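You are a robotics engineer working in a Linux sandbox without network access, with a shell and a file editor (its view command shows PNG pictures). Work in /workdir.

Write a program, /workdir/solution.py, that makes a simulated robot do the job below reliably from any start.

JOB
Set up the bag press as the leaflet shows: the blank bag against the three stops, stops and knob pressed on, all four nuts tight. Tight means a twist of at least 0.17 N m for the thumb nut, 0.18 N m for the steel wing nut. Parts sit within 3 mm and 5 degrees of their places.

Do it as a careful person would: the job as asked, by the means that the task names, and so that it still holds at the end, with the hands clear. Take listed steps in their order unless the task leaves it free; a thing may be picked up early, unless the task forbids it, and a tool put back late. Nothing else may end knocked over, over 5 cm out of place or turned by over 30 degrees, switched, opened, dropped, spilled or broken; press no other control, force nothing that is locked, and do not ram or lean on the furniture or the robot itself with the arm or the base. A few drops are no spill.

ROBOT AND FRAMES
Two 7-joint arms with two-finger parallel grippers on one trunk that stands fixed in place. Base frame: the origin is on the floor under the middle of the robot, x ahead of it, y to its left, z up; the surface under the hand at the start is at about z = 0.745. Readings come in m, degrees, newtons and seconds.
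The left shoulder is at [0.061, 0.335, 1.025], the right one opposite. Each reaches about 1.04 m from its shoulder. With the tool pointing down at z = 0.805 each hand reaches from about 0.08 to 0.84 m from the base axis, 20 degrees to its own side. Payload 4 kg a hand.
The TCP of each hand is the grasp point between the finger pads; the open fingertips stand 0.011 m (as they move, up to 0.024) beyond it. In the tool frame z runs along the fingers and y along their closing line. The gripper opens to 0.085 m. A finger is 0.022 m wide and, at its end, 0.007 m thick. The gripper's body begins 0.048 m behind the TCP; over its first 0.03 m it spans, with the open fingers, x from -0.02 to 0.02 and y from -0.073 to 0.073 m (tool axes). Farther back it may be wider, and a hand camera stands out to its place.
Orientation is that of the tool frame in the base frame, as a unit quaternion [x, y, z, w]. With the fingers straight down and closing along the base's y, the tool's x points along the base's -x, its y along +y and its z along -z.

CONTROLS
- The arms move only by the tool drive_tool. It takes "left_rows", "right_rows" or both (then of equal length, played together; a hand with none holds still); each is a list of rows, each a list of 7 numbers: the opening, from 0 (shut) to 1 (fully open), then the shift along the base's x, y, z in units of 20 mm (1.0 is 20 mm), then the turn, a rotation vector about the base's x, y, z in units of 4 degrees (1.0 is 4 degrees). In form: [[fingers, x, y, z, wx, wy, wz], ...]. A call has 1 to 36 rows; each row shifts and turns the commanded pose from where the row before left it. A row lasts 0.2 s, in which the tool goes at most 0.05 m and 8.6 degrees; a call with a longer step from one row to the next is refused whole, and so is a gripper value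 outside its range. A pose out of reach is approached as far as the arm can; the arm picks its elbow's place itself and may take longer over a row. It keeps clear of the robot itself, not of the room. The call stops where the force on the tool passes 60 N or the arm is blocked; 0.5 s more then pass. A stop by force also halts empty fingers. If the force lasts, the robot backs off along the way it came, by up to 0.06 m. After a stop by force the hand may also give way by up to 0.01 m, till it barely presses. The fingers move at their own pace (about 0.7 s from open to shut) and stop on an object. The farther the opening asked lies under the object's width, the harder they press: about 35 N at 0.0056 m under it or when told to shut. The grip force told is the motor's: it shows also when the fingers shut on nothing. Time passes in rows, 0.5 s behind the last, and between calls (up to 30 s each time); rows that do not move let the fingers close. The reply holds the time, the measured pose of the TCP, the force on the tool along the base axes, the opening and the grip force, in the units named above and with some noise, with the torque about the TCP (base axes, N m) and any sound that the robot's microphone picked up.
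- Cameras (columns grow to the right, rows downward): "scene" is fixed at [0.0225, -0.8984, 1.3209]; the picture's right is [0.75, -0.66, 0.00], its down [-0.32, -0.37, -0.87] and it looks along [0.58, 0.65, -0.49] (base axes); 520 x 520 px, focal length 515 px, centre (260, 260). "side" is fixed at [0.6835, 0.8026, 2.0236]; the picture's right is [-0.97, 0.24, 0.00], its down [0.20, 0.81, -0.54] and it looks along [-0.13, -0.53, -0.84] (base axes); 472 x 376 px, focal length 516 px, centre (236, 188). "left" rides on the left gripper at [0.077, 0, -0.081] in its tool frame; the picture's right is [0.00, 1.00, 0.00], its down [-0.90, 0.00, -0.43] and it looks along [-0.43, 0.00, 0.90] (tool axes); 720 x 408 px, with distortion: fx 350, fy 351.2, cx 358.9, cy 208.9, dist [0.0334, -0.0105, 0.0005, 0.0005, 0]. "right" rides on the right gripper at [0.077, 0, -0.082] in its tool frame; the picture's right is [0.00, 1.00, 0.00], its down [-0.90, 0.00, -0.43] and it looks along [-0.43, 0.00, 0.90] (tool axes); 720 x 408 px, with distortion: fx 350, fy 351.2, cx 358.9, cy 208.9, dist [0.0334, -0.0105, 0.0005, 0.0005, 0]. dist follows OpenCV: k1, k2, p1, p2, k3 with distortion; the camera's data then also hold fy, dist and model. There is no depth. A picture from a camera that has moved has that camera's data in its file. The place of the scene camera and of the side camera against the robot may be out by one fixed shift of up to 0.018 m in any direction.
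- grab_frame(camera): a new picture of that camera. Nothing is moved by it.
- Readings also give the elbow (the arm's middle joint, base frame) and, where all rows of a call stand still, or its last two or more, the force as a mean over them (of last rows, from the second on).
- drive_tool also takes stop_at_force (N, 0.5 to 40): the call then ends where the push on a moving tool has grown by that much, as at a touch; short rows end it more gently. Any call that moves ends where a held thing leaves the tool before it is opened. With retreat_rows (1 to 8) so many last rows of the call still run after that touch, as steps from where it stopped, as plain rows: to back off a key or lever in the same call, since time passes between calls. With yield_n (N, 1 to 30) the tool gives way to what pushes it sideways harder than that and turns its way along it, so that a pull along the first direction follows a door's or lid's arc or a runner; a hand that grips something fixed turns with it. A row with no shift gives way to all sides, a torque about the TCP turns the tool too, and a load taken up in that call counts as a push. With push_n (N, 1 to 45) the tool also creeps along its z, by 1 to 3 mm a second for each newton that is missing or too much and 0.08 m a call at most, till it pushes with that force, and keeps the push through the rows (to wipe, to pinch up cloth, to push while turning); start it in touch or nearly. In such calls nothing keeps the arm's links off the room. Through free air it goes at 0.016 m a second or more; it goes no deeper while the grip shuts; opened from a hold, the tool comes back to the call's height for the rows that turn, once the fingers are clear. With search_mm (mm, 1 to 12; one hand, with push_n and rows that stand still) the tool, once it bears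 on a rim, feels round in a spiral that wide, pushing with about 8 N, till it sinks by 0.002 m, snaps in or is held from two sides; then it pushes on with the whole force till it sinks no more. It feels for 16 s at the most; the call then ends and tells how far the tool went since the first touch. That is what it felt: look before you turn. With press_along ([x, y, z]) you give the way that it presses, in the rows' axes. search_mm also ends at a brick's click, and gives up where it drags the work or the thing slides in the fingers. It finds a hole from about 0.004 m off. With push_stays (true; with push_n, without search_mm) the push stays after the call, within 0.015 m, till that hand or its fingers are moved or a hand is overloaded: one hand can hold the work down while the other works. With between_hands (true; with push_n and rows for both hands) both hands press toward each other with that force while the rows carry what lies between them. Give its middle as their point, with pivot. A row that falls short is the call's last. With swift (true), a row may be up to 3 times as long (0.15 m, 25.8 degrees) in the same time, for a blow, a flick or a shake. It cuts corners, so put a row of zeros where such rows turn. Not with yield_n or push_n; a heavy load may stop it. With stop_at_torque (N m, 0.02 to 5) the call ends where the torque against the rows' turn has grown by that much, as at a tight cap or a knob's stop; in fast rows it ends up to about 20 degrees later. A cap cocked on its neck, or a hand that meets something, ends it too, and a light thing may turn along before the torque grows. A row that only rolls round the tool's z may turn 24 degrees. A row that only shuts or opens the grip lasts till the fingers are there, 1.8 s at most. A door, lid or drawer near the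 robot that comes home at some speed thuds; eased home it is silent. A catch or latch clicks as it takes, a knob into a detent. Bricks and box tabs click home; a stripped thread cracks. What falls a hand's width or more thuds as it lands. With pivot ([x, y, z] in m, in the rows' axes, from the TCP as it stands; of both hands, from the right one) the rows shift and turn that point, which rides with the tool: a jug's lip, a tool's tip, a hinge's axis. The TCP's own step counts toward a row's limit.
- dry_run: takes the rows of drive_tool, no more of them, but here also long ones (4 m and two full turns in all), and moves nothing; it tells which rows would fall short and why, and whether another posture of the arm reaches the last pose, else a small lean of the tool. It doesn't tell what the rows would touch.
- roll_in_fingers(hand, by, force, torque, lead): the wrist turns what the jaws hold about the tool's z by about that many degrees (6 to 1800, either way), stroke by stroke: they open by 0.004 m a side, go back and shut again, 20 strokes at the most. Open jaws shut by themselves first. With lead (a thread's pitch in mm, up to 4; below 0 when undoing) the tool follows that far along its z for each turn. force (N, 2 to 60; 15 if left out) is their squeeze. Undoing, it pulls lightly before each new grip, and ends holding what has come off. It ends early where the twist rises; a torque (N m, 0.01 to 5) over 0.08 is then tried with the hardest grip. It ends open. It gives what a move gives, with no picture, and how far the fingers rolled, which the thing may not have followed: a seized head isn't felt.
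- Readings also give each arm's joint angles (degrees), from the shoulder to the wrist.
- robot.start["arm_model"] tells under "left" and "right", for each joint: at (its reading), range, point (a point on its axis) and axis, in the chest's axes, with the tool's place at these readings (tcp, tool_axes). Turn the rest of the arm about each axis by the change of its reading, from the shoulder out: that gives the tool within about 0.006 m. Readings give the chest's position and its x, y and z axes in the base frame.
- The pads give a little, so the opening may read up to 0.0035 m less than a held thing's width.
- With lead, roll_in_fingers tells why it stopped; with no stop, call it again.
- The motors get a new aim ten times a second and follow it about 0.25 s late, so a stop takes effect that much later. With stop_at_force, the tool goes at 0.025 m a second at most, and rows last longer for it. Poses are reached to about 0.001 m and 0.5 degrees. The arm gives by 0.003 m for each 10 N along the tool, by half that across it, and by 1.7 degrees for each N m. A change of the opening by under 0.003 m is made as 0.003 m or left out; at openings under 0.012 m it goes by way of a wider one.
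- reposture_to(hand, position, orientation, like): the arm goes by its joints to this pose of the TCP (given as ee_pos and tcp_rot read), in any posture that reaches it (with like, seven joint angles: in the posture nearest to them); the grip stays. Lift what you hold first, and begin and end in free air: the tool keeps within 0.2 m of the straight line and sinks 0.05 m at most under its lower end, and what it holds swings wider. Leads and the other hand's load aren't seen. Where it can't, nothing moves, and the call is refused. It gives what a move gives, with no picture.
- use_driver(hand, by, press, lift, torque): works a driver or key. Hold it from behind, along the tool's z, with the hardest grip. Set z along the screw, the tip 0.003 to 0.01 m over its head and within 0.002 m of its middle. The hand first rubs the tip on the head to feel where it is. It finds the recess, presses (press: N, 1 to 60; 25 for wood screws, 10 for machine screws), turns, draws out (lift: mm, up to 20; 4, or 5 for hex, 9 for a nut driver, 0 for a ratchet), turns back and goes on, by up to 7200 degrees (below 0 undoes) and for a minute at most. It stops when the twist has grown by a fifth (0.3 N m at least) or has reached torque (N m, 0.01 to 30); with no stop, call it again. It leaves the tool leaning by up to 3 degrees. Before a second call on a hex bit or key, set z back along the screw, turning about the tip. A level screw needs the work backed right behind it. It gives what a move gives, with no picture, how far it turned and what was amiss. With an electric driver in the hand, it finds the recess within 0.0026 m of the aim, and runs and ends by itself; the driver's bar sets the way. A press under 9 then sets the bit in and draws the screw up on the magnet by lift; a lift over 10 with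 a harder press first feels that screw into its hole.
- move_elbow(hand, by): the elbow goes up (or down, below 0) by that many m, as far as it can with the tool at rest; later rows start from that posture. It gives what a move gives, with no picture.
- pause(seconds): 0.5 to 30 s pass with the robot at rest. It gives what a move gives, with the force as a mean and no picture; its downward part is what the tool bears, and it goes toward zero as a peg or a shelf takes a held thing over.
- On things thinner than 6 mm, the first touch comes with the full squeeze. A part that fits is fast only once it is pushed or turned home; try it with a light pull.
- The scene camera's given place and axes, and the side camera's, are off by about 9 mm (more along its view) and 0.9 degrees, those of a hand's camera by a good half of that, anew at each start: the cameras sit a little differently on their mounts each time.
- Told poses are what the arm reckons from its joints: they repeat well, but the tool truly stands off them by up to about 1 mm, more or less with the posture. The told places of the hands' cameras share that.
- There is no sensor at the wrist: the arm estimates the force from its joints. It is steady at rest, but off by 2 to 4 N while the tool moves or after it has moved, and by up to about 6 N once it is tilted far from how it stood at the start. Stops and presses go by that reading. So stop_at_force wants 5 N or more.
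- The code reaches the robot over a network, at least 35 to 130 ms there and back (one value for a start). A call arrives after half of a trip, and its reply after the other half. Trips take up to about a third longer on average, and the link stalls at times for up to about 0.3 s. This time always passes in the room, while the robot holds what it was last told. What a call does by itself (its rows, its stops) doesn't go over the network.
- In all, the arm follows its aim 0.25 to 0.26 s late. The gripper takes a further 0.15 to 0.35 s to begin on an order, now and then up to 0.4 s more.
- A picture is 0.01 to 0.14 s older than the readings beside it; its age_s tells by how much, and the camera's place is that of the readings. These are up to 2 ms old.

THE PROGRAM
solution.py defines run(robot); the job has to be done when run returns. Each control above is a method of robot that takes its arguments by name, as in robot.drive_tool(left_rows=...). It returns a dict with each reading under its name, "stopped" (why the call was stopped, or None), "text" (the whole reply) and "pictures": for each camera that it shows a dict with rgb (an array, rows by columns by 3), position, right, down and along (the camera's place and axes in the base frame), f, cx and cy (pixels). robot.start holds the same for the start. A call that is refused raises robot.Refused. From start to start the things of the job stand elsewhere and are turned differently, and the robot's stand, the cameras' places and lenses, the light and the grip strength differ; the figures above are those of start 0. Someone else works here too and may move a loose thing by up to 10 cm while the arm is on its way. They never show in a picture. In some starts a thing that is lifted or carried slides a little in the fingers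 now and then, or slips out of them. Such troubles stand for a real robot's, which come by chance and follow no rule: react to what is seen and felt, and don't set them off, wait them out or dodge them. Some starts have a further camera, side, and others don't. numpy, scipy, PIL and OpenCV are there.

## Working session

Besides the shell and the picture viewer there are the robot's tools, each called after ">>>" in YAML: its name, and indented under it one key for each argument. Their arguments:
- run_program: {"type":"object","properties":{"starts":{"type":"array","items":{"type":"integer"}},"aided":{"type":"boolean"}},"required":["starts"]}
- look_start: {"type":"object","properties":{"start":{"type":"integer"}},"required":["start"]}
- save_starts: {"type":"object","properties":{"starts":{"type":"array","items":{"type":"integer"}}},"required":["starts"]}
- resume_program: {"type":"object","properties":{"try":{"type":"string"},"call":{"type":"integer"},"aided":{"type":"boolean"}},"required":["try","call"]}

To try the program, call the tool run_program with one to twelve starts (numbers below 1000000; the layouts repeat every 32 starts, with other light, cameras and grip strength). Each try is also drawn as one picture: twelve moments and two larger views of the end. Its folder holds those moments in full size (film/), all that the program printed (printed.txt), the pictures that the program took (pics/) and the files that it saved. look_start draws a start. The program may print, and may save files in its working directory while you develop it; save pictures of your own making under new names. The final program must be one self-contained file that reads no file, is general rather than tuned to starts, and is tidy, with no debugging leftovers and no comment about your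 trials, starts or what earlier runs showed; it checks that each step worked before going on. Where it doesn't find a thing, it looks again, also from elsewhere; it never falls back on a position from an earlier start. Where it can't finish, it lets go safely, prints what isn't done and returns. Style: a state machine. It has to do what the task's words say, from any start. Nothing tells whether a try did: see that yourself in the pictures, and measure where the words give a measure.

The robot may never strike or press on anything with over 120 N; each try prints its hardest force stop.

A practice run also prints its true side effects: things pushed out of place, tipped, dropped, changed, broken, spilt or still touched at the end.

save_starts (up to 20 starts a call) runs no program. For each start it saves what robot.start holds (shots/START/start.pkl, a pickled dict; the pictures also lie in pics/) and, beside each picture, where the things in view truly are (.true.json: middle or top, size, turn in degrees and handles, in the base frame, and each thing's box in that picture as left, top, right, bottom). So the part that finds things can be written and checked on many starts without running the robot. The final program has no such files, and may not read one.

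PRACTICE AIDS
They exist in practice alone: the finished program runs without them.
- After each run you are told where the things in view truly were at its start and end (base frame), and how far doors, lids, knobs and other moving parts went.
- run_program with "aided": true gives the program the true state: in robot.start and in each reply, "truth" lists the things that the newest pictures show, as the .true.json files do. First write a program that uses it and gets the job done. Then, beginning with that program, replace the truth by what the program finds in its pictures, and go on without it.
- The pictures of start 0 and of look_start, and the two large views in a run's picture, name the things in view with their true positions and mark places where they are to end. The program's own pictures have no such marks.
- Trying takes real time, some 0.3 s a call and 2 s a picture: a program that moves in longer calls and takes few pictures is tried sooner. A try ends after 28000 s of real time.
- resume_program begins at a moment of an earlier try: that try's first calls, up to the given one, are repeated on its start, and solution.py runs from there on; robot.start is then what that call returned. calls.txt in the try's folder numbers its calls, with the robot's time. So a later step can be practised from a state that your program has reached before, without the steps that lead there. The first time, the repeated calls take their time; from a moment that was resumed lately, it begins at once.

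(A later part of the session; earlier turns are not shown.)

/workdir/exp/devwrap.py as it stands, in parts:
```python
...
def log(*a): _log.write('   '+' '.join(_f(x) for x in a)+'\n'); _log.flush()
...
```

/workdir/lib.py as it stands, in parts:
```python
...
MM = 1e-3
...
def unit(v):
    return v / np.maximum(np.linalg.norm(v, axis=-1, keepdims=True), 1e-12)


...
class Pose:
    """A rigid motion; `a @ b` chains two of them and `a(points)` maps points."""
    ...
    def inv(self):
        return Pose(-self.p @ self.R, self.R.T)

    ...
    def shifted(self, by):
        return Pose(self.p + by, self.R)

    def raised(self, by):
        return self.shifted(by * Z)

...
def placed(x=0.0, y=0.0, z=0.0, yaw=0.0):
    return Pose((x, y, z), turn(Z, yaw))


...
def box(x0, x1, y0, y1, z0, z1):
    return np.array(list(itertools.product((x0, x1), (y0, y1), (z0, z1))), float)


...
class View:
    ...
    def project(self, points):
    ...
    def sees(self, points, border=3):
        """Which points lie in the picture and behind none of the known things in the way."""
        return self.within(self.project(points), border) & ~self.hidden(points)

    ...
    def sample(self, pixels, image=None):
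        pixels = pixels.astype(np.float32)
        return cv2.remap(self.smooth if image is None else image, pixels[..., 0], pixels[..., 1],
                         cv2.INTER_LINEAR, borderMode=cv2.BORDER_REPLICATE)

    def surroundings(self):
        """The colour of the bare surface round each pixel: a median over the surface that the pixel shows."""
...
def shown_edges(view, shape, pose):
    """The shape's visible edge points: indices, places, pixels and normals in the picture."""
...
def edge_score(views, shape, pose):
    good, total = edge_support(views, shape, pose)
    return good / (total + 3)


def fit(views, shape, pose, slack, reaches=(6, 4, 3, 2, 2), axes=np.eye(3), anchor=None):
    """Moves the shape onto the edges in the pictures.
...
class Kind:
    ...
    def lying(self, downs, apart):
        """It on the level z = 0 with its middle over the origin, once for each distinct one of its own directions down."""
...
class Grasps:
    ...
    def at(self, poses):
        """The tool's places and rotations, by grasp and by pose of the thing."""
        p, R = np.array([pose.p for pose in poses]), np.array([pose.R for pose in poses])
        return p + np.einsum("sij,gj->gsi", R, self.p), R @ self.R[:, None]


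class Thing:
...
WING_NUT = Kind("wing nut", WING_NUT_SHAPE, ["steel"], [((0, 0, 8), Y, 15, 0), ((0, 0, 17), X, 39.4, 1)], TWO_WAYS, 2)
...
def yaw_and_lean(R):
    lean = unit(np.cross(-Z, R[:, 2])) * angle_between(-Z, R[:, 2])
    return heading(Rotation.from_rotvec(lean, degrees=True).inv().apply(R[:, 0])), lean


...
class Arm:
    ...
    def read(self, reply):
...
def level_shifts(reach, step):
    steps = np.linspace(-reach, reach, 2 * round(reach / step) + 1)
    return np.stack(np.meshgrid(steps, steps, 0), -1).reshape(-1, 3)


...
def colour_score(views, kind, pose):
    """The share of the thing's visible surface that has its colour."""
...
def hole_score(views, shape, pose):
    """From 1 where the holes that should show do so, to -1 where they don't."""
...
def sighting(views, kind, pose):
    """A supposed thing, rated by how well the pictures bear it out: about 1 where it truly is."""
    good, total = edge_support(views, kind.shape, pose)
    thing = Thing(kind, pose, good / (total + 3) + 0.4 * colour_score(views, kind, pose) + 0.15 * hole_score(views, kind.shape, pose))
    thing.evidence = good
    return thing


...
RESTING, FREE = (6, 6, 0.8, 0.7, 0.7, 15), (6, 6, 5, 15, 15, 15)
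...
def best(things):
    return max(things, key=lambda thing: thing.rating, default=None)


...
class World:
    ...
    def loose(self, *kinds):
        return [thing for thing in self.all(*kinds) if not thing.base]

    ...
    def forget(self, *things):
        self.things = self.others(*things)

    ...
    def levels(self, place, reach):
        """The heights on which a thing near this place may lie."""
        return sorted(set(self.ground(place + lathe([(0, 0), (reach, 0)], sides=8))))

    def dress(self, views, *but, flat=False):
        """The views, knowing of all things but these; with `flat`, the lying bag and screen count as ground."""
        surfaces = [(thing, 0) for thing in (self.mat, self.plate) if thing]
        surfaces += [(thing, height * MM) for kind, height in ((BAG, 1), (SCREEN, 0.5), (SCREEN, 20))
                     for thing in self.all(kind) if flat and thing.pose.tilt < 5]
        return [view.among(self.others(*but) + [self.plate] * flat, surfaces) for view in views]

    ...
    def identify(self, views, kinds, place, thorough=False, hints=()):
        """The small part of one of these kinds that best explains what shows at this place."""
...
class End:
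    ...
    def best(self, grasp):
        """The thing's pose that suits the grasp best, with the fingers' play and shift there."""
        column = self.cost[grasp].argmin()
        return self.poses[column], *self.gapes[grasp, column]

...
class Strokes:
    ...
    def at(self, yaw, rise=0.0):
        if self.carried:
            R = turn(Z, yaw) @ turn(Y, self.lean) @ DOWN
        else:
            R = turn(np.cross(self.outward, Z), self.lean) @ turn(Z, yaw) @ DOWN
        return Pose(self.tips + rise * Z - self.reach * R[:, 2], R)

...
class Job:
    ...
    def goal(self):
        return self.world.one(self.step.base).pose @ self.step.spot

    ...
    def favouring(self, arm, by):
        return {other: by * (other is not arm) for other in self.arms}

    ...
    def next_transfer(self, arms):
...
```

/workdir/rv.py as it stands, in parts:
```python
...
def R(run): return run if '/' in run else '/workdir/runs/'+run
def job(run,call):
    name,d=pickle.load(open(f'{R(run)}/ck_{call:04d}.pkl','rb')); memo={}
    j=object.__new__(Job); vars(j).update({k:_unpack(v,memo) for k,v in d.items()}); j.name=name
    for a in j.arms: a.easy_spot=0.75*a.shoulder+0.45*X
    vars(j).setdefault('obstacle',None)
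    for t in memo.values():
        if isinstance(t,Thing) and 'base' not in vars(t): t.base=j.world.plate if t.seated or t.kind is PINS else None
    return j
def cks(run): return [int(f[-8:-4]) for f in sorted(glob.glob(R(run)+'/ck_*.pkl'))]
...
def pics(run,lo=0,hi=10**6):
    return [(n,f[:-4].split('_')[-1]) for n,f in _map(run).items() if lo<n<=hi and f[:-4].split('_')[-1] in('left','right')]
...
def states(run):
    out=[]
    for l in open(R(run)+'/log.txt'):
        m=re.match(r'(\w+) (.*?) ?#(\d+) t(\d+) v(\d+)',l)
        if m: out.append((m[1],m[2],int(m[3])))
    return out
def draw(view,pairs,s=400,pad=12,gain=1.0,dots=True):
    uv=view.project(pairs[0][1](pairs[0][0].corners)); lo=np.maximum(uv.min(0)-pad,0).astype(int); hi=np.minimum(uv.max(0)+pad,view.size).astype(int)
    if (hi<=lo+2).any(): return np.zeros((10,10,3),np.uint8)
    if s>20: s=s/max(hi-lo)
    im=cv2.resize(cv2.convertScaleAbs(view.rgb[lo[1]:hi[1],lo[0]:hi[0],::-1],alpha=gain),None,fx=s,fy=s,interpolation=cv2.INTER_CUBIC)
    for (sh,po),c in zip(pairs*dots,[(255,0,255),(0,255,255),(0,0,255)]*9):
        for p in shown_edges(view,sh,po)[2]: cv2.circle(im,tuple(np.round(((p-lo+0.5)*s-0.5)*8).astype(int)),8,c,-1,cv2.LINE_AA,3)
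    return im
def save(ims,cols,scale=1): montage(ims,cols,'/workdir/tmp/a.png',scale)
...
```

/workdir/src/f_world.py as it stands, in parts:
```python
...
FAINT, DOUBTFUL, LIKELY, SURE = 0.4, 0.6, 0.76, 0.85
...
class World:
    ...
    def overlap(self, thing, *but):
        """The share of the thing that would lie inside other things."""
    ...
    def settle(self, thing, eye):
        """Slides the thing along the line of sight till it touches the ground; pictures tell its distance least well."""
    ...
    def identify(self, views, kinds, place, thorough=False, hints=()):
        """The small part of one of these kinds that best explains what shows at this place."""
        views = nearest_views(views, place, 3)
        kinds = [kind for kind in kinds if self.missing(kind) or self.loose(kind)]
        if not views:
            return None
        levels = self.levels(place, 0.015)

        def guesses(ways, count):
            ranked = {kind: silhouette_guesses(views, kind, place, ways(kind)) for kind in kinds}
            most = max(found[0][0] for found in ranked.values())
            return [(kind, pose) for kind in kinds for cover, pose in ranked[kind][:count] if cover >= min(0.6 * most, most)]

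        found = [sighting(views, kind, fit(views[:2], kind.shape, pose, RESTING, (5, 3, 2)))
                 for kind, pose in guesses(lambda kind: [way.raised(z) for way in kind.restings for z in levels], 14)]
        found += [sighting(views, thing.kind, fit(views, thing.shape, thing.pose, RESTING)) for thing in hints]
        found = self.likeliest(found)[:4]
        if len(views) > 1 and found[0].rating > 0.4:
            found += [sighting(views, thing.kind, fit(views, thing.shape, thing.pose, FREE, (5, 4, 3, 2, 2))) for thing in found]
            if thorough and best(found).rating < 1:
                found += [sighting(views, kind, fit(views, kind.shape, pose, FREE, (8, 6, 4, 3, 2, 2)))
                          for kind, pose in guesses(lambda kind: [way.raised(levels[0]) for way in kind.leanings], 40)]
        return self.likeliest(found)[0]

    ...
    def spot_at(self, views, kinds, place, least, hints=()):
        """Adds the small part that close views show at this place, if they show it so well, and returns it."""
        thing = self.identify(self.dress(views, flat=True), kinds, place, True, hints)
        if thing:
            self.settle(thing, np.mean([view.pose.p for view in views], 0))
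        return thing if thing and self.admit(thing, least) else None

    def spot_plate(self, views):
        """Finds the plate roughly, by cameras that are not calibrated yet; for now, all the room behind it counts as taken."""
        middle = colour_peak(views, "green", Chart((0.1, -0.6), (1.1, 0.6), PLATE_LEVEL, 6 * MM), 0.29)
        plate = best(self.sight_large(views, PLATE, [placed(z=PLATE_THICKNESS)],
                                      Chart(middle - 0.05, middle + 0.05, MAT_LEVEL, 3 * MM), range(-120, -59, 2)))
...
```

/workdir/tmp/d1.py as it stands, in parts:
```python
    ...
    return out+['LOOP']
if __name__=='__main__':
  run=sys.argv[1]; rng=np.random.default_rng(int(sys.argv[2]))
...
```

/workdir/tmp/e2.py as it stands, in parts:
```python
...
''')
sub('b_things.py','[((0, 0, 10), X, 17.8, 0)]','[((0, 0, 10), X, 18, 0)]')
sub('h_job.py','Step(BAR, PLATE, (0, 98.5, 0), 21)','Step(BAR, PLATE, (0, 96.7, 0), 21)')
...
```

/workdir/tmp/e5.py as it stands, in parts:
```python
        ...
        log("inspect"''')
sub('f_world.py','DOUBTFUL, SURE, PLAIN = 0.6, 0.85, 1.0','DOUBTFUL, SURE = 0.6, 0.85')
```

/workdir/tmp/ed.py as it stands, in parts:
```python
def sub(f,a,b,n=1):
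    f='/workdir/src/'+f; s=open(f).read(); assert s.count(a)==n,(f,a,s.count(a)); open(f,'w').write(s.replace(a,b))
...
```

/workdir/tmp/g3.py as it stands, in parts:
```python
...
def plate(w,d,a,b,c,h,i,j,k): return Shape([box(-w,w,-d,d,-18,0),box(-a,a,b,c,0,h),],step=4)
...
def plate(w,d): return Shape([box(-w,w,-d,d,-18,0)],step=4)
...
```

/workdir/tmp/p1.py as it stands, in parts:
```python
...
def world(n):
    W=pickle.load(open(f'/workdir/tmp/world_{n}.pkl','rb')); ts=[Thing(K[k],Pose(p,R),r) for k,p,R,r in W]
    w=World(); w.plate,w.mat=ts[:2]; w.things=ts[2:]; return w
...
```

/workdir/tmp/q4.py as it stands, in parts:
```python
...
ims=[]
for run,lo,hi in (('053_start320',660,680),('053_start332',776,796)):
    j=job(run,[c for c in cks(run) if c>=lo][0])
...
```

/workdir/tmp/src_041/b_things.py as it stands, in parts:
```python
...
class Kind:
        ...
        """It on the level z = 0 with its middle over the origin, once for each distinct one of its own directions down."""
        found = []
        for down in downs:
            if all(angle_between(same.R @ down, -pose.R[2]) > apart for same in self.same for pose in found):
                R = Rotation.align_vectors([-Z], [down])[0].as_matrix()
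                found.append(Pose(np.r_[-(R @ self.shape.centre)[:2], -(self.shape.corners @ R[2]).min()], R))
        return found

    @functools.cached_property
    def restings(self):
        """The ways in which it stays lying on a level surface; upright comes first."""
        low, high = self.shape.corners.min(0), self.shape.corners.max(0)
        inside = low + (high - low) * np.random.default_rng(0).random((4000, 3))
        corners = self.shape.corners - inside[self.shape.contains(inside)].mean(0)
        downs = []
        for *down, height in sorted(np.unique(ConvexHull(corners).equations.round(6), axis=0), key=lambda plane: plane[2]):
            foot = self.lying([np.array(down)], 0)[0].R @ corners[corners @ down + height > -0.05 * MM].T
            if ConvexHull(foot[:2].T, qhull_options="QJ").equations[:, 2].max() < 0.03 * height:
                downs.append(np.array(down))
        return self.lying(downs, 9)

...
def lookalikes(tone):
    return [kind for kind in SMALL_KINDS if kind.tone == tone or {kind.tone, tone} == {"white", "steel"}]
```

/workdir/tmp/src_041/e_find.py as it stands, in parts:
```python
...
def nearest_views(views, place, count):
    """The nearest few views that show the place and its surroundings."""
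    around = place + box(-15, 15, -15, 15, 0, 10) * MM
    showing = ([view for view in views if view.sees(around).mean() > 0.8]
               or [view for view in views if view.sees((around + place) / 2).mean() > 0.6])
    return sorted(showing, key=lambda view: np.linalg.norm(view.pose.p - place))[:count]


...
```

```bash
cd /workdir; cat > tmp/tg.py <<'E'
from rv import *
import time
def tumbled_guesses(views, kind, place, level, ways, blur=2.0, dark=0):
    shape=kind.shape
    shifts=(level_shifts(0.014, 0.8*MM)+np.outer((-6,-2,2,6,10,14),Z)[:,None]*MM)
    frames=[]
    for view in views:
        middle=np.round(view.project(place)).astype(int)
        scale=view.focal[0]/((place-view.pose.p)@view.pose.R[:,2])
        half,roam=int(scale*(shape.radius+8*MM)*1.2),int(scale*0.028)
        field=cv2.GaussianBlur(view.slopes(),(0,0),blur*scale/2000)
        field=np.dstack([cv2.getRectSubPix(np.ascontiguousarray(field[...,k]),(2*(half+roam)+1,)*2,tuple(middle+0.0)) for k in (0,1)])
        frames.append((view,middle,half,roam,field,view.project(place+shifts)-view.project(place)+roam))
    found=[]
    for way,yaw in itertools.product(ways,range(0,360,15)):
        pose=placed(*place[:2],level,yaw)@way
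        good,total=0,10
        for view,middle,half,roam,field,offsets in frames:
            index,_,pixels,normals=shown_edges(view,shape,pose)
            template=np.zeros((2*half+1,)*2+(2,),np.float32)
            cells=np.clip(np.round(pixels-middle).astype(int)+half,0,2*half)
            d=-((normals@(-1j,1))**2).conj()*shape.weights[index]
            np.add.at(template,(cells[:,1],cells[:,0]),np.c_[d.real,d.imag])
            good=good+view.sample(offsets,cv2.matchTemplate(field,template,cv2.TM_CCORR))
            total+=shape.weights[index].sum()
        found.append((good.max()/total**0.8,pose.shifted(shifts.reshape(-1,3)[good.argmax()])))
    return sorted(found,key=lambda it:-it[0])
def case(run,lo):
    j=job(run,max(c for c in cks(run) if c<=lo))
    V=[view(j,run,*p,0.085) for p in pics(run,lo)[:2]]
    j.world.forget(*[t for t in j.world.loose(WING_NUT) if t.rating==0])
    return j,j.world.dress(V,flat=True)
if __name__=='__main__':
  ims=[]
  ways=WING_NUT.lying(unit(np.random.default_rng(0).normal(size=(2000,3))),14); print(len(ways),len(WING_NUT.leanings))
  for run,lo,place in (('053_start320',737,(0.587,-0.135,0.78)),('053_start332',792,(0.545,-0.508,0.753)),('053_start332',776,(0.545,-0.508,0.753)),('053_start320',663,(0.587,-0.135,0.78))):
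    j,V=case(run,lo); place=np.array(place); lv=j.world.levels(place,0.015)
    t=time.time(); old=j.world.identify(V,[WING_NUT],place,True); print(run,lv,'old',round(old.rating,2),old.place,round(time.time()-t,1))
    t=time.time(); G=tumbled_guesses(V,WING_NUT,place,lv[0],ways); print(' search',time.time()-t)
    S=[sighting(V,WING_NUT,fit(V,WING_NUT.shape,p,FREE,(6,4,3,2,2))) for s,p in G[:40]]
    print(' ',np.array([s.rating for s in S]),time.time()-t)
    b=best(S); print('  ',b.place,b.pose.tilt,edge_score(V,b.shape,b.pose),colour_score(V,WING_NUT,b.pose),hole_score(V,b.shape,b.pose))
    ims+=[draw(V[0],[(b.shape,b.pose)],300),draw(V[1],[(b.shape,b.pose)],300),draw(V[0],[(old.shape,old.pose)],300)]
  save(ims,3)
E
./py tmp/tg.py
```

```text
66 20Traceback (most recent call last):
  File "/workdir/tmp/tg.py", line 38, in <module>
    t=time.time(); old=j.world.identify(V,[WING_NUT],place,True); print(run,lv,'old',round(old.rating,2),old.place,round(time.time()-t,1))
                                                                                           ^^^^^^^^^^
AttributeError: 'NoneType' object has no attribute 'rating'
```

View /workdir/tmp/a.png

```text
The path /workdir/tmp/a.png does not exist. Please provide a valid path.
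```

```bash
cd /workdir; python3 - <<'E'
s=open('tmp/tg.py').read()
s=s.replace("old=j.world.identify(V,[WING_NUT],place,True); print","old=j.world.identify(V,[WING_NUT],place,True) or Thing(WING_NUT,Pose(place)); print([v.sees(place+box(-15,15,-15,15,0,10)*MM).mean() for v in V]); print")
open('tmp/tg.py','w').write(s)
E
./py tmp/tg.py
```

```text
66 20
[np.float64(0.5), np.float64(0.5)]
053_start320 [np.float64(0.772), np.float64(0.7950000904758822)] old 0.0 [ 0.59 -0.14  0.79] 0.0
 search 21.045212984085083
  [0.6  0.78 0.8  0.37 0.59 0.42 0.31 0.79 0.65 0.49 0.56 0.41 0.57 0.37 0.41 0.59 0.42 0.38 0.44 0.51 0.56 0.48 0.43 0.36 0.55 0.63 0.31 0.5  0.51 0.57 0.3  0.39 0.53 0.43 0.45 0.33 0.48 0.34 0.34
 0.43] 23.19373059272766
   [ 0.59 -0.14  0.78] 67.08076361610911 0.7177135985073314 0.20580392156862745 0.0
[np.float64(1.0), np.float64(1.0)]
053_start332 [np.float64(0.745), np.float64(0.754)] old 0.55 [ 0.55 -0.51  0.76] 2.6
 search 12.814049482345581
  [0.51 1.03 0.51 0.97 1.03 0.3  0.61 0.36 0.88 0.49 0.49 0.49 0.55 0.4  0.51 0.32 0.5  0.97 0.51 0.51 0.25 0.37 0.5  0.55 0.49 0.44 0.42 0.21 0.4  0.45 0.48 0.38 0.47 0.43 0.88 0.19 0.59 0.56 0.51
 0.55] 13.643895864486694
   [ 0.53 -0.5   0.76] 135.69901584358408 0.6821970625183607 0.615686274509804 0.6666667
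[np.float64(1.0), np.float64(1.0)]
053_start332 [np.float64(0.745), np.float64(0.754)] old 0.56 [ 0.54 -0.51  0.76] 2.6
 search 13.499805212020874
  [0.4  0.89 0.43 0.39 0.89 0.96 0.43 0.48 0.32 0.46 0.46 0.35 0.46 0.52 0.96 0.87 0.31 0.35 0.35 0.16 0.51 0.52 0.26 0.15 0.48 0.25 0.41 0.51 0.15 0.42 0.18 0.39 0.7  0.42 0.28 0.38 0.32 0.39 0.4
 0.09] 14.524418115615845
   [ 0.53 -0.5   0.76] 135.85462084306357 0.6682858786362119 0.47565359477124186 0.6666667
[np.float64(0.5), np.float64(0.5)]
053_start320 [np.float64(0.772), np.float64(0.7950000904759016)] old 0.0 [ 0.59 -0.14  0.79] 0.0
 search 17.211218118667603
  [0.56 0.82 0.59 0.48 0.51 0.44 0.49 0.43 0.51 0.48 0.6  0.48 0.37 0.51 0.5  0.44 0.52 0.63 0.4  0.55 0.42 0.33 0.51 0.56 0.52 0.46 0.41 0.53 0.68 0.3  0.33 0.38 0.35 0.51 0.36 0.39 0.48 0.48 0.42
 0.61] 19.09347701072693
   [ 0.59 -0.14  0.78] 68.00936100262834 0.7001565095627926 0.3050567595459236 0.0
```

View /workdir/tmp/a.png

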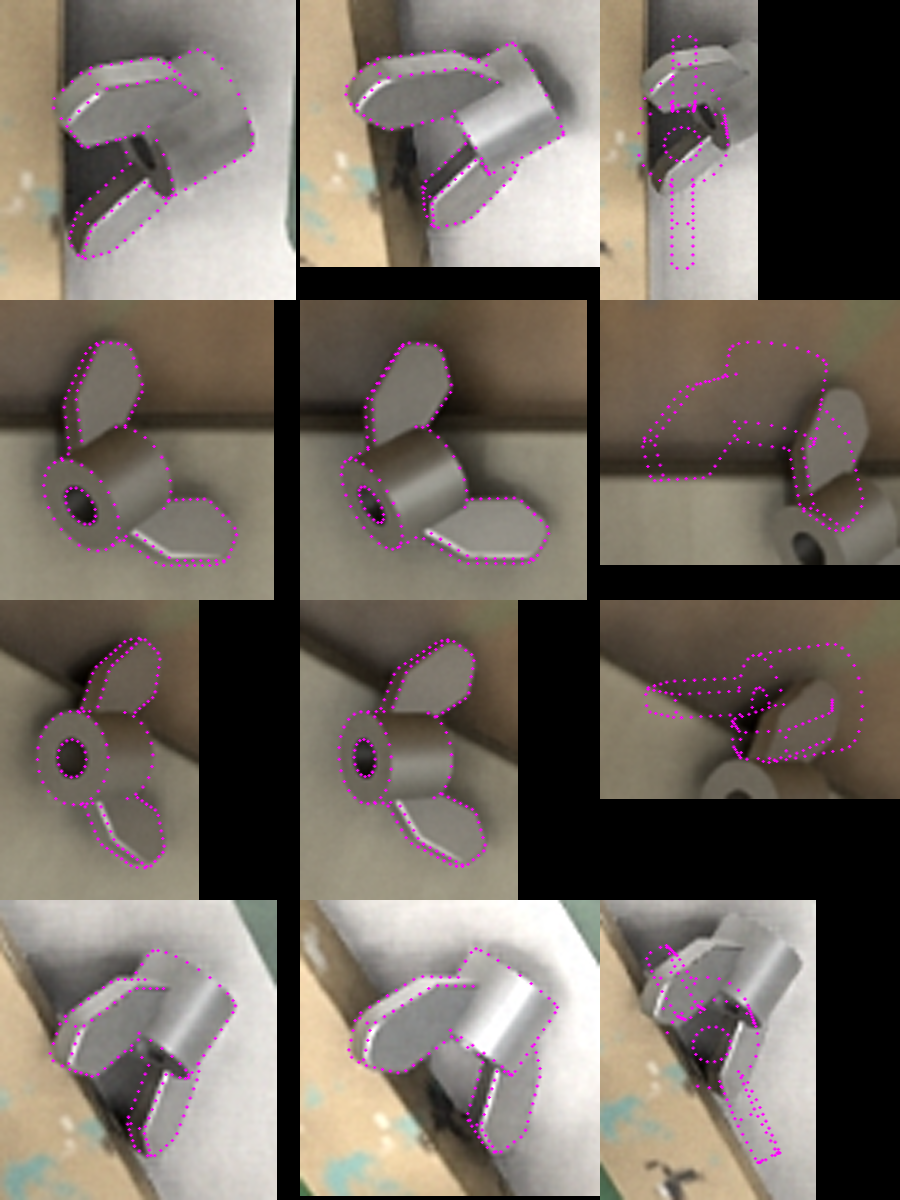

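```bash
cd /workdir; cat > tmp/e1.py <<'E'
from ed import *
sub('b_things.py','''    @functools.cached_property
    def leanings(self):
        """All the other ways in which it may lie when something props it up."""
        return self.lying(unit(np.random.default_rng(0).normal(size=(300, 3))), 24)
''','''    @functools.cache
    def leanings(self, apart):
        """All the other ways in which it may lie when something props it up, so many degrees apart."""
        return self.lying(unit(np.random.default_rng(0).normal(size=(900, 3))), apart)
''')
sub('e_find.py','''    around = place + box(-15, 15, -15, 15, 0, 10) * MM
    showing = ([view for view in views if view.sees(around).mean() > 0.8]
               or [view for view in views if view.sees((around + place) / 2).mean() > 0.6])
''','''    around = place + box(-15, 15, -15, 15, 0, 10) * MM
    showing = ([view for view in views if view.sees(around).mean() > 0.8]
               or [view for view in views if view.sees((around + place) / 2).mean() > 0.6]
               or [view for view in views if view.sees(around).mean() > 0.3])
''')
open('/workdir/src/e_find.py','a').write('''

def edge_guesses(views, shape, place, restings):
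    """The ways of resting in all their turns, each at the place near this one where its edges match best; the best come first."""
    shifts = level_shifts(0.018, 0.8 * MM) + np.outer(range(-6, 15, 4), Z)[:, None] * MM
    windows, guesses = [], []
    for view in views:
        middle, scale = np.round(view.project(place)), view.focal[0] / ((place - view.pose.p) @ view.pose.R[:, 2])
        half, roam = int(scale * (shape.radius + 8 * MM) * 1.2), int(scale * 0.03)
        field = view.sample(middle + np.indices((2 * (half + roam) + 1,) * 2).T - half - roam, view.slopes())
        windows.append((middle - half, 2 * half + 1, cv2.GaussianBlur(field, (0, 0), scale * MM), view.project(place + shifts) - middle + roam))
    for resting, yaw in itertools.product(restings, range(0, 360, 15)):
        pose, good, total = placed(*place[:2], 0, yaw) @ resting, 0.0, 10.0
        for view, (origin, size, field, offsets) in zip(views, windows):
            index, _, pixels, normals = shown_edges(view, shape, pose)
            template, cells = np.zeros((size, size), np.complex64), np.clip(np.round(pixels - origin).astype(int), 0, size - 1)
            np.add.at(template, (cells[:, 1], cells[:, 0]), (normals @ (1, -1j)) ** 2 * shape.weights[index])
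            good += view.sample(offsets, cv2.matchTemplate(field, np.dstack([template.real, template.imag]), cv2.TM_CCORR))
            total += shape.weights[index].sum()
        guesses.append((good.max() / total ** 0.8, pose.shifted(shifts.reshape(-1, 3)[good.argmax()])))
    return [pose for _, pose in sorted(guesses, key=lambda guess: -guess[0])]
''')
sub('f_world.py','''                          for kind, pose in guesses(lambda kind: [way.raised(levels[0]) for way in kind.leanings], 40)]
''','''                          for kind, pose in guesses(lambda kind: [way.raised(levels[0]) for way in kind.leanings(24)], 40)]
        if len(views) > 1 and thorough and best(found).rating < SURE:
            found += [sighting(views, kind, fit(views, kind.shape, pose, FREE)) for kind in kinds
                      for pose in edge_guesses(views, kind.shape, place, [way.raised(levels[0]) for way in kind.leanings(14)])[:50]]
''')
E
cd tmp; python3 e1.py; cd ..; python3 build.py dev; cat > tmp/tg2.py <<'E'
from rv import *
import time
from tmp.tg import case
run=sys.argv[1]; S=states(run); L=open(R(run)+'/log.txt').read().split('\n')
seen=[]; ims=[]
for i,l in enumerate(L):
    if l.startswith('follow_hunch wing'):
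        h=[x for x in L[i+1:i+5] if x.startswith('   hunch')]
        if not h: continue
        place=np.array(h[0].split('[')[1].split(']')[0].split(),float); lo=int(l.split('#')[1].split()[0])
        if any(np.linalg.norm(place-p)<0.012 for p in seen): continue
        seen.append(place)
        j,V=case(run,lo); t=time.time()
        b=j.world.identify(V,lookalikes('steel'),place,True)
        if b:
            j.world.settle(b,np.mean([v.pose.p for v in V],0))
            print(lo,j.world.plate.pose.inv(place)*1000,b.kind.name,round(b.rating,2),'ev',round(b.evidence),'edge',round(edge_score(V,b.shape,b.pose),2),'ovl',round(j.world.overlap(b),2),'t',round(time.time()-t),flush=True)
        else: print(lo,None)
        if len(seen)>=22: break
E
(./py tmp/tg2.py 053_start320 > tmp/o1.txt 2>&1 & ./py tmp/tg2.py 053_start332 > tmp/o2.txt 2>&1; wait); cat tmp/o1.txt tmp/o2.txt
```

```text
679 [ -11.66 -203.42  -19.  ] wing nut 0.53 ev 84 edge 0.28 ovl 0.02 t 17
683 [-215.64 -194.73  -19.  ] wing nut 0.37 ev 84 edge 0.3 ovl 0.0 t 14
688 [ 382.36 -195.76  -19.  ] wing nut 0.45 ev 78 edge 0.33 ovl 0.0 t 18
693 [  69.59 -129.7     8.  ] wing nut 0.54 ev 108 edge 0.41 ovl 0.0 t 25
697 [-143.35 -110.97    8.  ] wing nut 0.21 ev 43 edge 0.14 ovl 0.0 t 18
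702 [ -74.48 -150.21  -10.  ] wing nut 0.43 ev 78 edge 0.36 ovl 0.0 t 19
706 [ 55.54 150.35   8.  ] wing nut 0.25 ev 73 edge 0.23 ovl 0.0 t 20
711 [145.01  -3.95   8.  ] wing nut 0.43 ev 82 edge 0.26 ovl 0.0 t 22
715 [146.22  57.04 -10.  ] wing nut 0.48 ev 75 edge 0.36 ovl 0.0 t 26
719 [-103.76   62.89    8.  ] wing nut 0.4 ev 74 edge 0.23 ovl 0.0 t 28
724 [-107.04  -18.1     8.  ] wing nut 0.35 ev 66 edge 0.26 ovl 0.0 t 27
728 [19.04  5.48 11.  ] wing nut 0.63 ev 98 edge 0.33 ovl 0.0 t 34
733 [ 171.33 -204.04  -19.  ] wing nut 0.58 ev 104 edge 0.34 ovl 0.0 t 23
737 [106.99  -9.82   8.  ] wing nut 0.8 ev 191 edge 0.71 ovl 0.0 t 27
741 [-119.31  -98.05    8.  ] wing nut 0.31 ev 51 edge 0.16 ovl 0.0 t 24
746 [-48.96   3.71  11.  ] wing nut 0.51 ev 82 edge 0.26 ovl 0.0 t 30
750 [ 94.83 -57.78  31.  ] wing nut 0.47 ev 82 edge 0.36 ovl 0.0 t 30
755 [-39.5  140.68   8.  ] wing nut 0.19 ev 69 edge 0.26 ovl 0.08 t 25
760 [52.05  6.36 11.  ] wing nut 0.65 ev 108 edge 0.31 ovl 0.0 t 33
766 [-84.73  71.83  31.  ] wing nut 0.42 ev 79 edge 0.26 ovl 0.0 t 32
771 [ 49.73 -87.63  31.  ] wing nut 0.42 ev 103 edge 0.36 ovl 0.0 t 25
776 [-88.01  -9.16  31.  ] wing nut 0.39 ev 58 edge 0.22 ovl 0.0 t 24
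792 [478.19  -1.38 -19.  ] wing nut 1.04 ev 209 edge 0.64 ovl 0.0 t 18
830 [469.18 -10.37 -10.  ] wing nut 0.9 ev 208 edge 0.66 ovl 0.0 t 17
834 [-128.89 -108.93    8.  ] wing nut 0.27 ev 89 edge 0.23 ovl 0.0 t 21
839 [ -92.96 -208.96  -19.  ] wing nut 0.54 ev 117 edge 0.39 ovl 0.0 t 18
843 [ -23.97 -215.01  -19.  ] wing nut 0.69 ev 91 edge 0.37 ovl 0.0 t 19
848 [-229.97 -213.85  -19.  ] wing nut 0.42 ev 99 edge 0.29 ovl 0.0 t 18
853 [-143.7   143.08    8.  ] wing nut 0.54 ev 110 edge 0.35 ovl 0.08 t 18
857 [  13.03 -215.03  -19.  ] wing nut 0.69 ev 108 edge 0.42 ovl 0.0 t 18
862 [-122.77   47.07    8.  ] wing nut 0.42 ev 61 edge 0.19 ovl 0.0 t 26
867 [-52.8    7.02  11.  ] wing nut 0.71 ev 84 edge 0.28 ovl 0.0 t 32
871 [144.3  142.87   8.  ] wing nut 0.62 ev 134 edge 0.41 ovl 0.0 t 25
876 [  61.03 -211.07  -19.  ] wing nut 0.56 ev 77 edge 0.22 ovl 0.0 t 24
880 [15.2   6.96 11.  ] wing nut 0.67 ev 97 edge 0.3 ovl 0.0 t 32
884 [ 214.04 -209.18  -19.  ] wing nut 0.44 ev 84 edge 0.34 ovl 0.0 t 23
888 [-458.53  380.32  -19.  ] wing nut 0.34 ev 86 edge 0.29 ovl 0.0 t 19
893 [49.2   6.94 11.  ] wing nut 0.63 ev 102 edge 0.3 ovl 0.0 t 34
898 [ 88.14 -64.09  31.  ] wing nut 0.43 ev 76 edge 0.22 ovl 0.0 t 30
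902 [-485.62  254.34  -19.  ] wing nut 0.54 ev 97 edge 0.31 ovl 0.03 t 21
907 [-94.76  68.05  31.  ] wing nut 0.45 ev 88 edge 0.31 ovl 0.0 t 32
911 [-64.84 -46.98  11.  ] wing nut 0.62 ev 94 edge 0.37 ovl 0.0 t 26
915 [ 46.13 -88.06  31.  ] wing nut 0.48 ev 109 edge 0.4 ovl 0.28 t 27
920 [-326.97 -213.78  -19.  ] wing nut 0.51 ev 76 edge 0.35 ovl 0.0 t 17
```

```bash
cd /workdir; cat > tmp/e1.py <<'E'
from ed import *
sub('f_world.py','''        """Adds the small part that close views show at this place, if they show it so well, and returns it."""
        thing = self.identify(self.dress(views, flat=True), kinds, place, True, hints)
        if thing:
            self.settle(thing, np.mean([view.pose.p for view in views], 0))
''','''        """Adds the small part that close views show at this place, if they show it so well, and returns it.

        Where its edges are well borne out, less is asked of its colour: steel takes on that of its surroundings.
        """
        views = self.dress(views, flat=True)
        thing = self.identify(views, kinds, place, True, hints)
        if thing:
            least -= 0.12 * (edge_score(views, thing.shape, thing.pose) > 0.56)
            self.settle(thing, np.mean([view.pose.p for view in views], 0))
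''')
E
cd tmp; python3 e1.py; cd ..; python3 build.py dev; cat > tmp/tg3.py <<'E'
from rv import *
import time
from tmp.tg import case
for run,lo,place in (('053_start320',737,(0.587,-0.135,0.78)),('053_start332',792,(0.545,-0.508,0.753))):
    j,V=case(run,lo); w=j.world
    V=[view(j,run,*p,0.085) for p in pics(run,lo)[:2]]
    b=w.spot_at(V,lookalikes('steel'),np.array(place),SURE); print(b.rating,w.plate.pose.inv(b.place)*1000,b.pose.R[2],(b.pose(b.shape.corners)[:,2].min()))
    j.thing=b; t=time.time(); tr=j.next_transfer(j.favouring(j.arm,0.3))
    if tr:
        a,c=tr.start@tr.take,tr.goal@tr.hold
        print(tr.arm.side,tr.final,tr.rough,round(tr.cost,1),tr.width*1000,tr.first_opening*1000,a.p,*yaw_and_lean(a.R),c.p,*yaw_and_lean(c.R),time.time()-t)
    else: print('none',time.time()-t)
E
./py tmp/tg3.py
```

```text
0.7988326854311659 [111.26  -7.09  11.33] [ 0.62 -0.68  0.39] 0.7719587512269317
right False True 2.9 32.246161356232925 42.24616135623293 [ 0.59 -0.14  0.8 ] 89.99999999999999 [-0. -0.  0.] [ 0.5  -0.26  0.78] 89.99999999999999 [-0. -0.  0.] 1.7172892093658447
1.0362030304780727 [466.37 -15.47 -12.46] [-0.31  0.62 -0.72] 0.7449053584382126
right False True 3.0 18.730012451095824 28.730012451095828 [ 0.53 -0.49  0.78] -14.999999999999998 [ 0. -0.  0.] [ 0.49 -0.28  0.79] -14.999999999999998 [ 0. -0.  0.] 1.032437801361084
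```

```bash
cd /workdir; s=323; n=$(grep -n "choose wing nut" runs/053_start$s/log.txt | head -1 | cut -d: -f1); tail -n +$n runs/053_start$s/log.txt | grep -v "^      \|follow_hunch\|hunch.*None\|^choose" | cut -c1-170 | head -150
```

```text
inspect wing nut #586 t1104 v81 right
   inspect wing nut ([-1.117 -0.433 -0.538] [0.457 -0.376 0.761] -0.351 90.0 0.929)
plan wing nut #590 t1110 v82 right
   transfer right STAGE 5.4 w 38.1 pick [0.456 -0.39 0.777] -90.4 [10.0 -0.061 0] put [0.483 -0.333 0.774] -120.4 [-55.2 32.3 0]
grasp wing nut #590 t1110 v82 right
   pregrasp [0.292 -0.422 -0] [-0 -0 0.181] (108.7 161.3) 0.662
   gripped 0.038 0.038 [0.159 0.611 0.913]
carry wing nut #596 t1122 v83 right
   move_elbow 0.02
   held ([0.7 0.007 0] [0 -0.001 -0]) ([1.35 0.003 -0.838] [0.001 -0.618 -0.002]) (0.624 0.642)
set_down wing nut #599 t1126 v84 right
   set down [0.134 -0.259 0.349] None
inspect wing nut #603 t1131 v84 right
   inspect wing nut ([1.161 4.5 -2.0] [0.477 -0.342 0.754] 167.6 0 1.087)
plan wing nut #607 t1137 v85 right
   transfer right final 0.765 w 15.0 pick [0.475 -0.341 0.784] -12.4 [-1.073 -4.9 0] put [0.646 0.027 0.833] -0.018 [-0.002 -5.0 0]
grasp wing nut #607 t1137 v85 right
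   pregrasp [-0.64 0.665 0] [0 -0 0.172] (111.6 165.1) 0.664
   gripped 0.015 0.015 [0.303 0.493 0.017]
carry wing nut #613 t1148 v86 right
   move_elbow 0.024
   held ([0.89 0.01 0] [0 0.001 0]) ([3.4 0.005 -3.4] [0 4.3 -0.001]) (0.533 0.554)
   base [0 -0.15 0] 0.982
seat wing nut #616 t1154 v88 right
   seat [-0.386 0.486 12.3] [-0.005 -0.045 0.132] [1.4 0.5 -0.1] stopped in row 8 (right hand): the force on the to
   seat [-1.286 -1.414 5.8] [0.115 -0.732 0.023] [0.9 -0.7 1.2] stopped in row 2 (right hand): it sank and bears a
fasten wing nut #622 t1168 v88 right
screw_wing_nut wing nut #622 t1168 v88 right
   strokes right 0 191.6 -128.4 5.8
   move_elbow 0.027
   stroke 5.8 180.0 -113.4 [0.743 -0.449 -0.342] [1.9 0.2 0.1] [0.01 -0.02 -0.13] 
   stroke 5.1 101.6 -113.4 [1.543 0.251 0.176] [2.3 1.3 0.3] [0.12 -0.05 -0.3] 
   stroke 4.6 101.6 -113.4 [0.943 -0.349 -0.024] [2.1 -0.6 -0.1] [0.43 -0.05 -0.34] 
   stroke 4.1 101.6 -113.4 [1.143 -0.349 -0.024] [1.8 0.4 -0.9] [-0.07 -0.15 -0.29] 
   stroke 3.6 101.6 -113.4 [1.343 0.351 -0.224] [1.7 0.2 0.1] [0.14 -0.07 -0.24] 
   stroke 3.1 101.6 -113.4 [1.243 -0.149 -0.224] [2.3 0.7 -1] [0.17 0.06 -0.21] 
   stroke 2.6 101.6 -113.4 [1.443 -0.049 -0.124] [1.7 0 -0.2] [0.11 -0.05 -0.23] 
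   stroke 2.1 101.6 -113.4 [0.843 0.051 -0.324] [2.6 1.9 -1.2] [-0.11 0.04 -0.2] 
   stroke 1.601 101.6 -3.3 [0 0 0] [0.5 1.5 -1.3] [0.03 -0.06 -0.16] stopped in row 14 (right hand): the torque grew by the amoun
   stroke 1.365 16.7 -113.4 [0.043 -0.849 -0.089] [1.9 -0.2 -0.4] [0.26 0.21 -0.27] 
   stroke 1.101 101.6 -113.4 [0.643 -0.949 -0.124] [2.3 0.5 -1.1] [-0.01 0.07 -0.23] 
   stroke 0.601 101.6 -113.4 [0.543 -1.349 -0.324] [1.4 -1.3 0] [0.08 -0.01 -0.17] 
   stroke 0.101 101.6 -83.8 [0 0 0] [0.1 0.9 -0.3] [0.12 -0.1 0.13] stopped in row 24 (right hand): the torque grew by the amoun
   STOPPED stopped in row 1 (right hand): the held thing left the tool
   STOPPED stopped in row 1 (right hand): the held thing left the tool
   STOPPED stopped in row 1 (right hand): the held thing left the tool
   stroke -0.36 115.8 75.3 [0 0 0] [1.5 1.2 -0.7] [0.35 -0.13 -0.1] stopped in row 7 (right hand): the torque grew by the amount
   stroke -0.384 107.3 70.9 [0 0 0] [1.1 1.5 -1.3] [0.18 0 0.25] stopped in row 6 (right hand): the torque grew by the amount
   MISS [1.343 2.3 0.976] [0.128 -0.19 0.776] [5.4 5.4 -1] 
check wing nut #710 t1372 v88 right
   move_elbow 0.048
   in place [0.001 -0.991 -0.437] [-0.423 -0.867 107.1] 0.701 0.837
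inspect wing nut #715 t1377 v89 right
   inspect wing nut ([-0.784 0.129 0.069] [0.446 -0.418 0.761] -16.4 90.0 0.941)
plan wing nut #719 t1388 v90 right
   transfer right STAGE 5.6 w 38.1 pick [0.442 -0.432 0.777] -106.4 [9.6 -2.8 0] put [0.451 -0.397 0.774] -106.4 [-61.4 18.1 0]
grasp wing nut #719 t1388 v90 right
   pregrasp [-0.051 -0.431 -0] [-0 -0 0.277] (114.8 161.3) 0.699
   gripped 0.038 0.038 [-0.092 -0.492 0.956]
carry wing nut #725 t1398 v91 right
   move_elbow 0.087
   held ([1.126 -0.003 0] [0 0.003 0]) ([0.87 -0.001 0.353] [-0 0.208 0.002]) (0.691 0.697)
set_down wing nut #728 t1403 v92 right
   set down [0.321 -0.488 0.285] None
inspect wing nut #732 t1408 v92 right
   inspect wing nut ([0.928 4.7 -1.907] [0.448 -0.407 0.754] 2.1 0 1.138)
plan wing nut #736 t1414 v93 right
   transfer right final 0.626 w 15.0 pick [0.448 -0.407 0.784] 2.1 [0 -0 0] put [0.648 -0.083 0.833] -0.018 [-0 0 0]
grasp wing nut #736 t1414 v93 right
   move_elbow 0.03
   pregrasp [-0.825 0.466 0] [0 0 0.244] (113.8 156.2) 0.715
   gripped 0.015 0.015 [-0.303 -0.284 -0.393]
carry wing nut #743 t1426 v94 right
   held ([1.496 0.009 0] [0 -0.002 -0]) ([1.502 0.009 -0.13] [0.001 1.337 0]) (0.534 0.557)
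   base [-0.15 -0.315 0] 0.976
seat wing nut #745 t1430 v96 right
   seat [-0.287 0.003 12.6] [-0.344 -0.113 -0.096] [0.4 0.4 0.2] stopped in row 8 (right hand): the force on the to
   TEXT (the right tool went since the first touch: [-0.0013, 0.0014, -0.0024])
   seat [-2.8 1.603 10.1] [-0.458 -0.113 -0.211] [0.1 0.3 0.2] 
fasten wing nut #752 t1456 v96 right
screw_wing_nut wing nut #752 t1456 v96 right
   strokes right 0 183.4 -136.6 9.0
   move_elbow 0.042
   stroke 9.0 179.8 -121.6 [-0.251 0.048 0.176] [-0.3 0.3 -0.2] [0.18 0.12 -0.29] 
   stroke 8.3 93.4 -121.6 [-0.151 0.848 0.216] [0.9 0.5 0.7] [0.28 0.27 -0.34] 
   stroke 7.8 93.4 67.8 [0 0 0] [-0.9 1.3 -0.4] [0.03 -0.18 -0.1] stopped in row 3 (right hand): the torque grew by the amount
   stroke 7.7 87.8 -121.6 [-0.151 -0.252 0.031] [-0.5 0.4 0] [0.23 -0.05 -0.19] 
   stroke 7.3 93.4 -121.6 [-0.551 0.048 -0.184] [0.6 0.5 -1.6] [0.26 -0.09 -0.12] 
   stroke 6.8 93.4 -121.6 [-0.551 0.148 0.416] [0.1 0.9 0.4] [-0.11 0 -0.39] 
   stroke 6.3 93.4 -121.6 [-0.051 0.048 -0.184] [0.3 0.7 -0.8] [0.05 -0.02 -0.03] 
   stroke 5.8 93.4 -121.6 [-0.751 -0.352 -0.584] [-1.6 0.7 -1.4] [0.11 -0.23 -0.24] 
   stroke 5.3 93.4 -121.6 [-0.051 -0.652 -0.484] [-0.5 1 -0.3] [0.04 -0.02 -0.18] 
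   stroke 4.8 93.4 -121.6 [-0.451 0.048 -0.484] [-1 0.6 -0.1] [0.18 -0.19 -0.12] 
   stroke 4.3 93.4 -121.6 [-0.151 -0.152 0.216] [0.8 0.7 -0.7] [-0.01 0.03 -0.32] 
   stroke 3.8 93.4 -121.6 [-0.451 -0.652 0.016] [0.3 0.9 0] [-0.01 0.02 -0.19] 
   stroke 3.3 93.4 -121.6 [-0.351 -0.952 -0.484] [0.4 0.8 -0.8] [-0.08 -0.04 -0.27] 
   stroke 2.8 93.4 -121.6 [-0.351 -1.052 -0.884] [1.5 0.1 -0.6] [0.14 0.25 -0.35] 
   stroke 2.3 93.4 -121.6 [-0.651 -0.552 0.316] [-0.4 1 -0.7] [0 -0.01 -0.31] 
   stroke 1.76 93.4 -121.6 [-0.251 -0.252 0.316] [0.8 0.5 -2.0] [0.09 0.09 -0.49] 
   stroke 1.26 93.4 -121.6 [-0.351 0.048 0.316] [0 0.7 -0.9] [-0.03 -0.15 -0.07] 
   stroke 0.76 93.4 -121.6 [-0.251 -0.752 -0.184] [-1.5 -1.1 -1] [0.44 -0.32 -0.16] 
   stroke 0.26 93.4 -121.6 [0.049 -0.552 -0.084] [-0.6 1.5 -1.3] [-0.03 -0.08 -0.34] 
   stroke -0.24 93.4 -121.6 [-0.451 -0.152 -0.024] [-0.4 1.1 -0.6] [0.11 -0.13 -0.24] 
   stroke -0.74 93.4 -121.6 [-0.051 -0.652 0.076] [-0.4 -0.2 -0.4] [0.21 -0.21 -0.21] 
   stroke -1.24 93.4 -121.6 [-0.751 0.248 -0.224] [0.2 1.3 0.4] [0.01 -0.01 -0.14] 
   stroke -1.74 93.4 -121.6 [-0.751 0.048 -0.024] [0 0.7 -0.2] [0.1 0.13 -0.15] 
   stroke -2.2 93.4 -121.6 [-0.351 -0.152 0.076] [-0.6 0.4 -1] [0.25 -0.11 -0.25] 
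   stroke -2.7 93.4 -121.6 [-1.151 -0.252 0.076] [0.1 1.1 0] [0.12 0.09 -0.14] 
   stroke -3.2 93.4 -121.6 [-0.851 -0.452 0.376] [-0.2 0.6 0.3] [0.23 0.05 -0.16] 
   stroke -3.7 93.4 -121.6 [-0.451 -0.152 0.276] [0 0.5 -0.1] [0.07 0.11 -0.28] 
   stroke -4.2 93.4 -121.6 [-0.451 0.548 0.176] [-0.8 0.9 -0.4] [0.21 -0.15 -0.27] 
   stroke -4.7 93.4 -121.6 [-0.351 -0.052 0.376] [-0.4 0.6 -0.2] [0 -0.21 -0.26] 
   TROUBLE it does not get tight
recover wing nut #894 t1829 v96 right
inspect wing nut #896 t1832 v96 right
   move_elbow 0.116
   in place [5.1 0.238 1.086] [-0.627 -0.844 108.1] 0.295 0.252
   inspect wing nut False
   TROUBLE it is not where it was seen
recover wing nut #901 t1837 v98 right
track_plate wing nut #901 t1837 v98 right
   plate [-3.0 -1.313 0] 0.019 (1.036)
search_nearby wing nut #905 t1858 v98 right
   plate [0.545 -0.03 0.772] -90.0 hunches ((0.83 white [48.0 -198.5]) (0.649 white [-40.5 -194.0]) (0.502 white [-129.0 49.0]) (0.44 white [73.5 -141.5]) (0.193 white [2
   move_elbow 0.021
search wing nut #1005 t2064 v98 left
   move_elbow 0.012
   move_elbow 0.014
   plate [0.545 -0.03 0.772] -90.0 hunches ((0.487 white [-123.0 52.0]) (0.273 white [-133.5 -102.5]) (0.36 white [-144.0 146.5]) (0.316 white [9.0 -209.0]) (0.098 white 
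   hunch [0.628 -0.06 0.803] (wing nut 1.023)
inspect wing nut #1144 t2358 v98 right
   move_elbow 0.015
   in place [3.2 -3.0 9.9] [-0.161 0.188 61.3] 0.28 0.542
   inspect wing nut ([-0.125 -1.741 0.412] [0.652 -0.067 0.8] 44.8 90.0 1.051)
plan wing nut #1149 t2379 v100 right
   transfer right ROUGH 3.6 w 32.0 pick [0.642 -0.056 0.822] 75.0 [0 0 -0] put [0.493 -0.277 0.783] 75.0 [0 0 -0]
grasp wing nut #1149 t2379 v100 right
   pregrasp [-0.04 -0.012 0] [0 -0 -0.54] (88.0 132.0) 0.652
   gripped 0.015 0.032 [-1.301 -0.485 1.753]
carry wing nut #1155 t2400 v101 right
set_down wing nut #1157 t2404 v101 right
   set down [-0.552 -0.544 -0.465] None
inspect wing nut #1161 t2410 v101 right
   inspect wing nut ([-9.7 -2.7 0.476] [0.492 -0.291 0.761] -137.6 90.0 0.952)
plan wing nut #1165 t2415 v102 right
   transfer right STAGE 5.4 w 38.1 pick [0.484 -0.282 0.777] 132.4 [-4.4 -4.0 0] put [0.491 -0.291 0.775] 132.4 [44.3 40.5 -0]
grasp wing nut #1165 t2415 v102 right
   pregrasp [-0.748 0.311 -0] [-0 0 0.196] (106.5 161.3) 0.648
   gripped 0.038 0.038 [-0.063 -0.207 0.776]
carry wing nut #1171 t2427 v103 right
```

```bash
cd /workdir; s=323; n=$(grep -n "carry wing nut #1171" runs/053_start$s/log.txt | head -1 | cut -d: -f1); tail -n +$n runs/053_start$s/log.txt | grep -v "^      \|follow_hunch\|hunch.*None\|^choose\|stroke " | cut -c1-170 | head -22; grep -A3 "check jaw" runs/053_start323/log.txt | grep "in place"; python3 - <<'E'
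import glob,re
for kind in ('wing nut','thumb nut'):
  rows=[]
  for f in sorted(glob.glob('/workdir/runs/0[345]*_start*/log.txt')):
    L=open(f).read().split('\n')
    for i,l in enumerate(L):
        if l.startswith('seat '+kind):
            k=i+1; hs=[]
            while k<len(L) and L[k].startswith(' '):
                if L[k].startswith('   seat ['): hs.append([float(x) for x in L[k].split('[')[1].split(']')[0].split()])
                k+=1
            if not L[k].startswith('fasten'): continue
            m=k+2; n=0; tr=''
            while m<len(L) and L[m].startswith(' '):
                n+=L[m].startswith('   stroke ')
                if 'TROUBLE' in L[m]: tr=L[m][11:40]
                m+=1
            rows.append((hs[-1][2],len(hs),round((hs[-1][0]**2+hs[-1][1]**2)**.5,1),n,tr,f.split('/')[-2]))
  rows.sort(); print(kind,len(rows),[r[0] for r in rows[::max(1,len(rows)//12)]])
  for r in rows:
    if r[0]>rows[len(rows)//2][0]+1 or r[4]: print('  ',r)
E
```

```text
carry wing nut #1171 t2427 v103 right
   move_elbow 0.053
   held ([-0.936 0.003 -0] [0 0.004 -0]) ([-1.501 0.002 0.748] [0.001 1.427 -0.002]) (0.614 0.623)
set_down wing nut #1174 t2432 v104 right
   move_elbow 0.051
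   set down [-0.144 -0.298 1.089] None
inspect wing nut #1179 t2440 v104 right
   inspect wing nut ([3.0 -1.863 -3.2] [0.484 -0.283 0.754] 62.6 0 1.133)
plan wing nut #1183 t2448 v105 right
   transfer right final 0.626 w 15.0 pick [0.484 -0.283 0.784] 62.6 [-0 0 0] put [0.645 -0.085 0.833] 0.001 [-0 0 0]
grasp wing nut #1183 t2448 v105 right
   pregrasp [-0.884 -0.129 0] [-0 0 0.04] (110.9 156.2) 0.696
   gripped 0.015 0.015 [-0.05 0.224 -0.591]
carry wing nut #1189 t2459 v106 right
   move_elbow 0.019
   held ([-0.039 0.008 -0] [0 -0.003 0]) ([-0.037 0.008 0.01] [0.001 -0.604 0.001]) (0.56 0.569)
   base [3.2 1.531 0] 0.983
seat wing nut #1192 t2463 v108 right
   seat [-0.308 -0.647 12.2] [-0.114 0.117 -0.345] [-0.8 0.6 -0.3] stopped in row 7 (right hand): the force on the to
   seat [-0.508 -1.547 5.8] [0.459 -0.799 -0.345] [-0.6 1.7 -0.1] stopped in row 2 (right hand): it sank and bears a
fasten wing nut #1198 t2474 v108 right
screw_wing_nut wing nut #1198 t2474 v108 right
   in place [-1.089 -0.937 0.055] [-0.654 -0.516 0.112] 0.83 0.896
   in place [-0.113 0.629 0.362] [-0.54 -0.825 0.255] 0.797 0.895
wing nut 92 [4.1, 5.4, 5.8, 6.0, 6.1, 6.2, 6.4, 6.4, 6.4, 6.5, 6.7, 6.8, 6.8, 10.1]
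   (7.6, 2, 2.0, 13, '', '037_start261')
   (9.5, 2, 0.7, 13, '', '042_start326')
   (10.1, 2, 3.2, 29, 'it does not get tight', '053_start323')
thumb nut 98 [4.0, 4.9, 5.0, 5.2, 5.4, 5.5, 5.6, 5.7, 5.8, 5.9, 6.0, 6.1, 7.5]
   (5.4, 2, 2.3, 27, 'it does not get tight', '035_start231')
   (5.5, 2, 1.7, 0, 'the arm found no way', '035_start240')
   (5.6, 2, 2.0, 28, 'it does not get tight', '035_start230')
   (5.9, 1, 0.6, 0, 'the arm found no way', '035_start237')
   (6.8, 2, 3.4, 17, '', '039_start286')
   (7.5, 1, 0.6, 0, 'the fingers did not shut on i', '038_start284')
   (8.0, 1, 0.6, 8, '', '040_start298')
```

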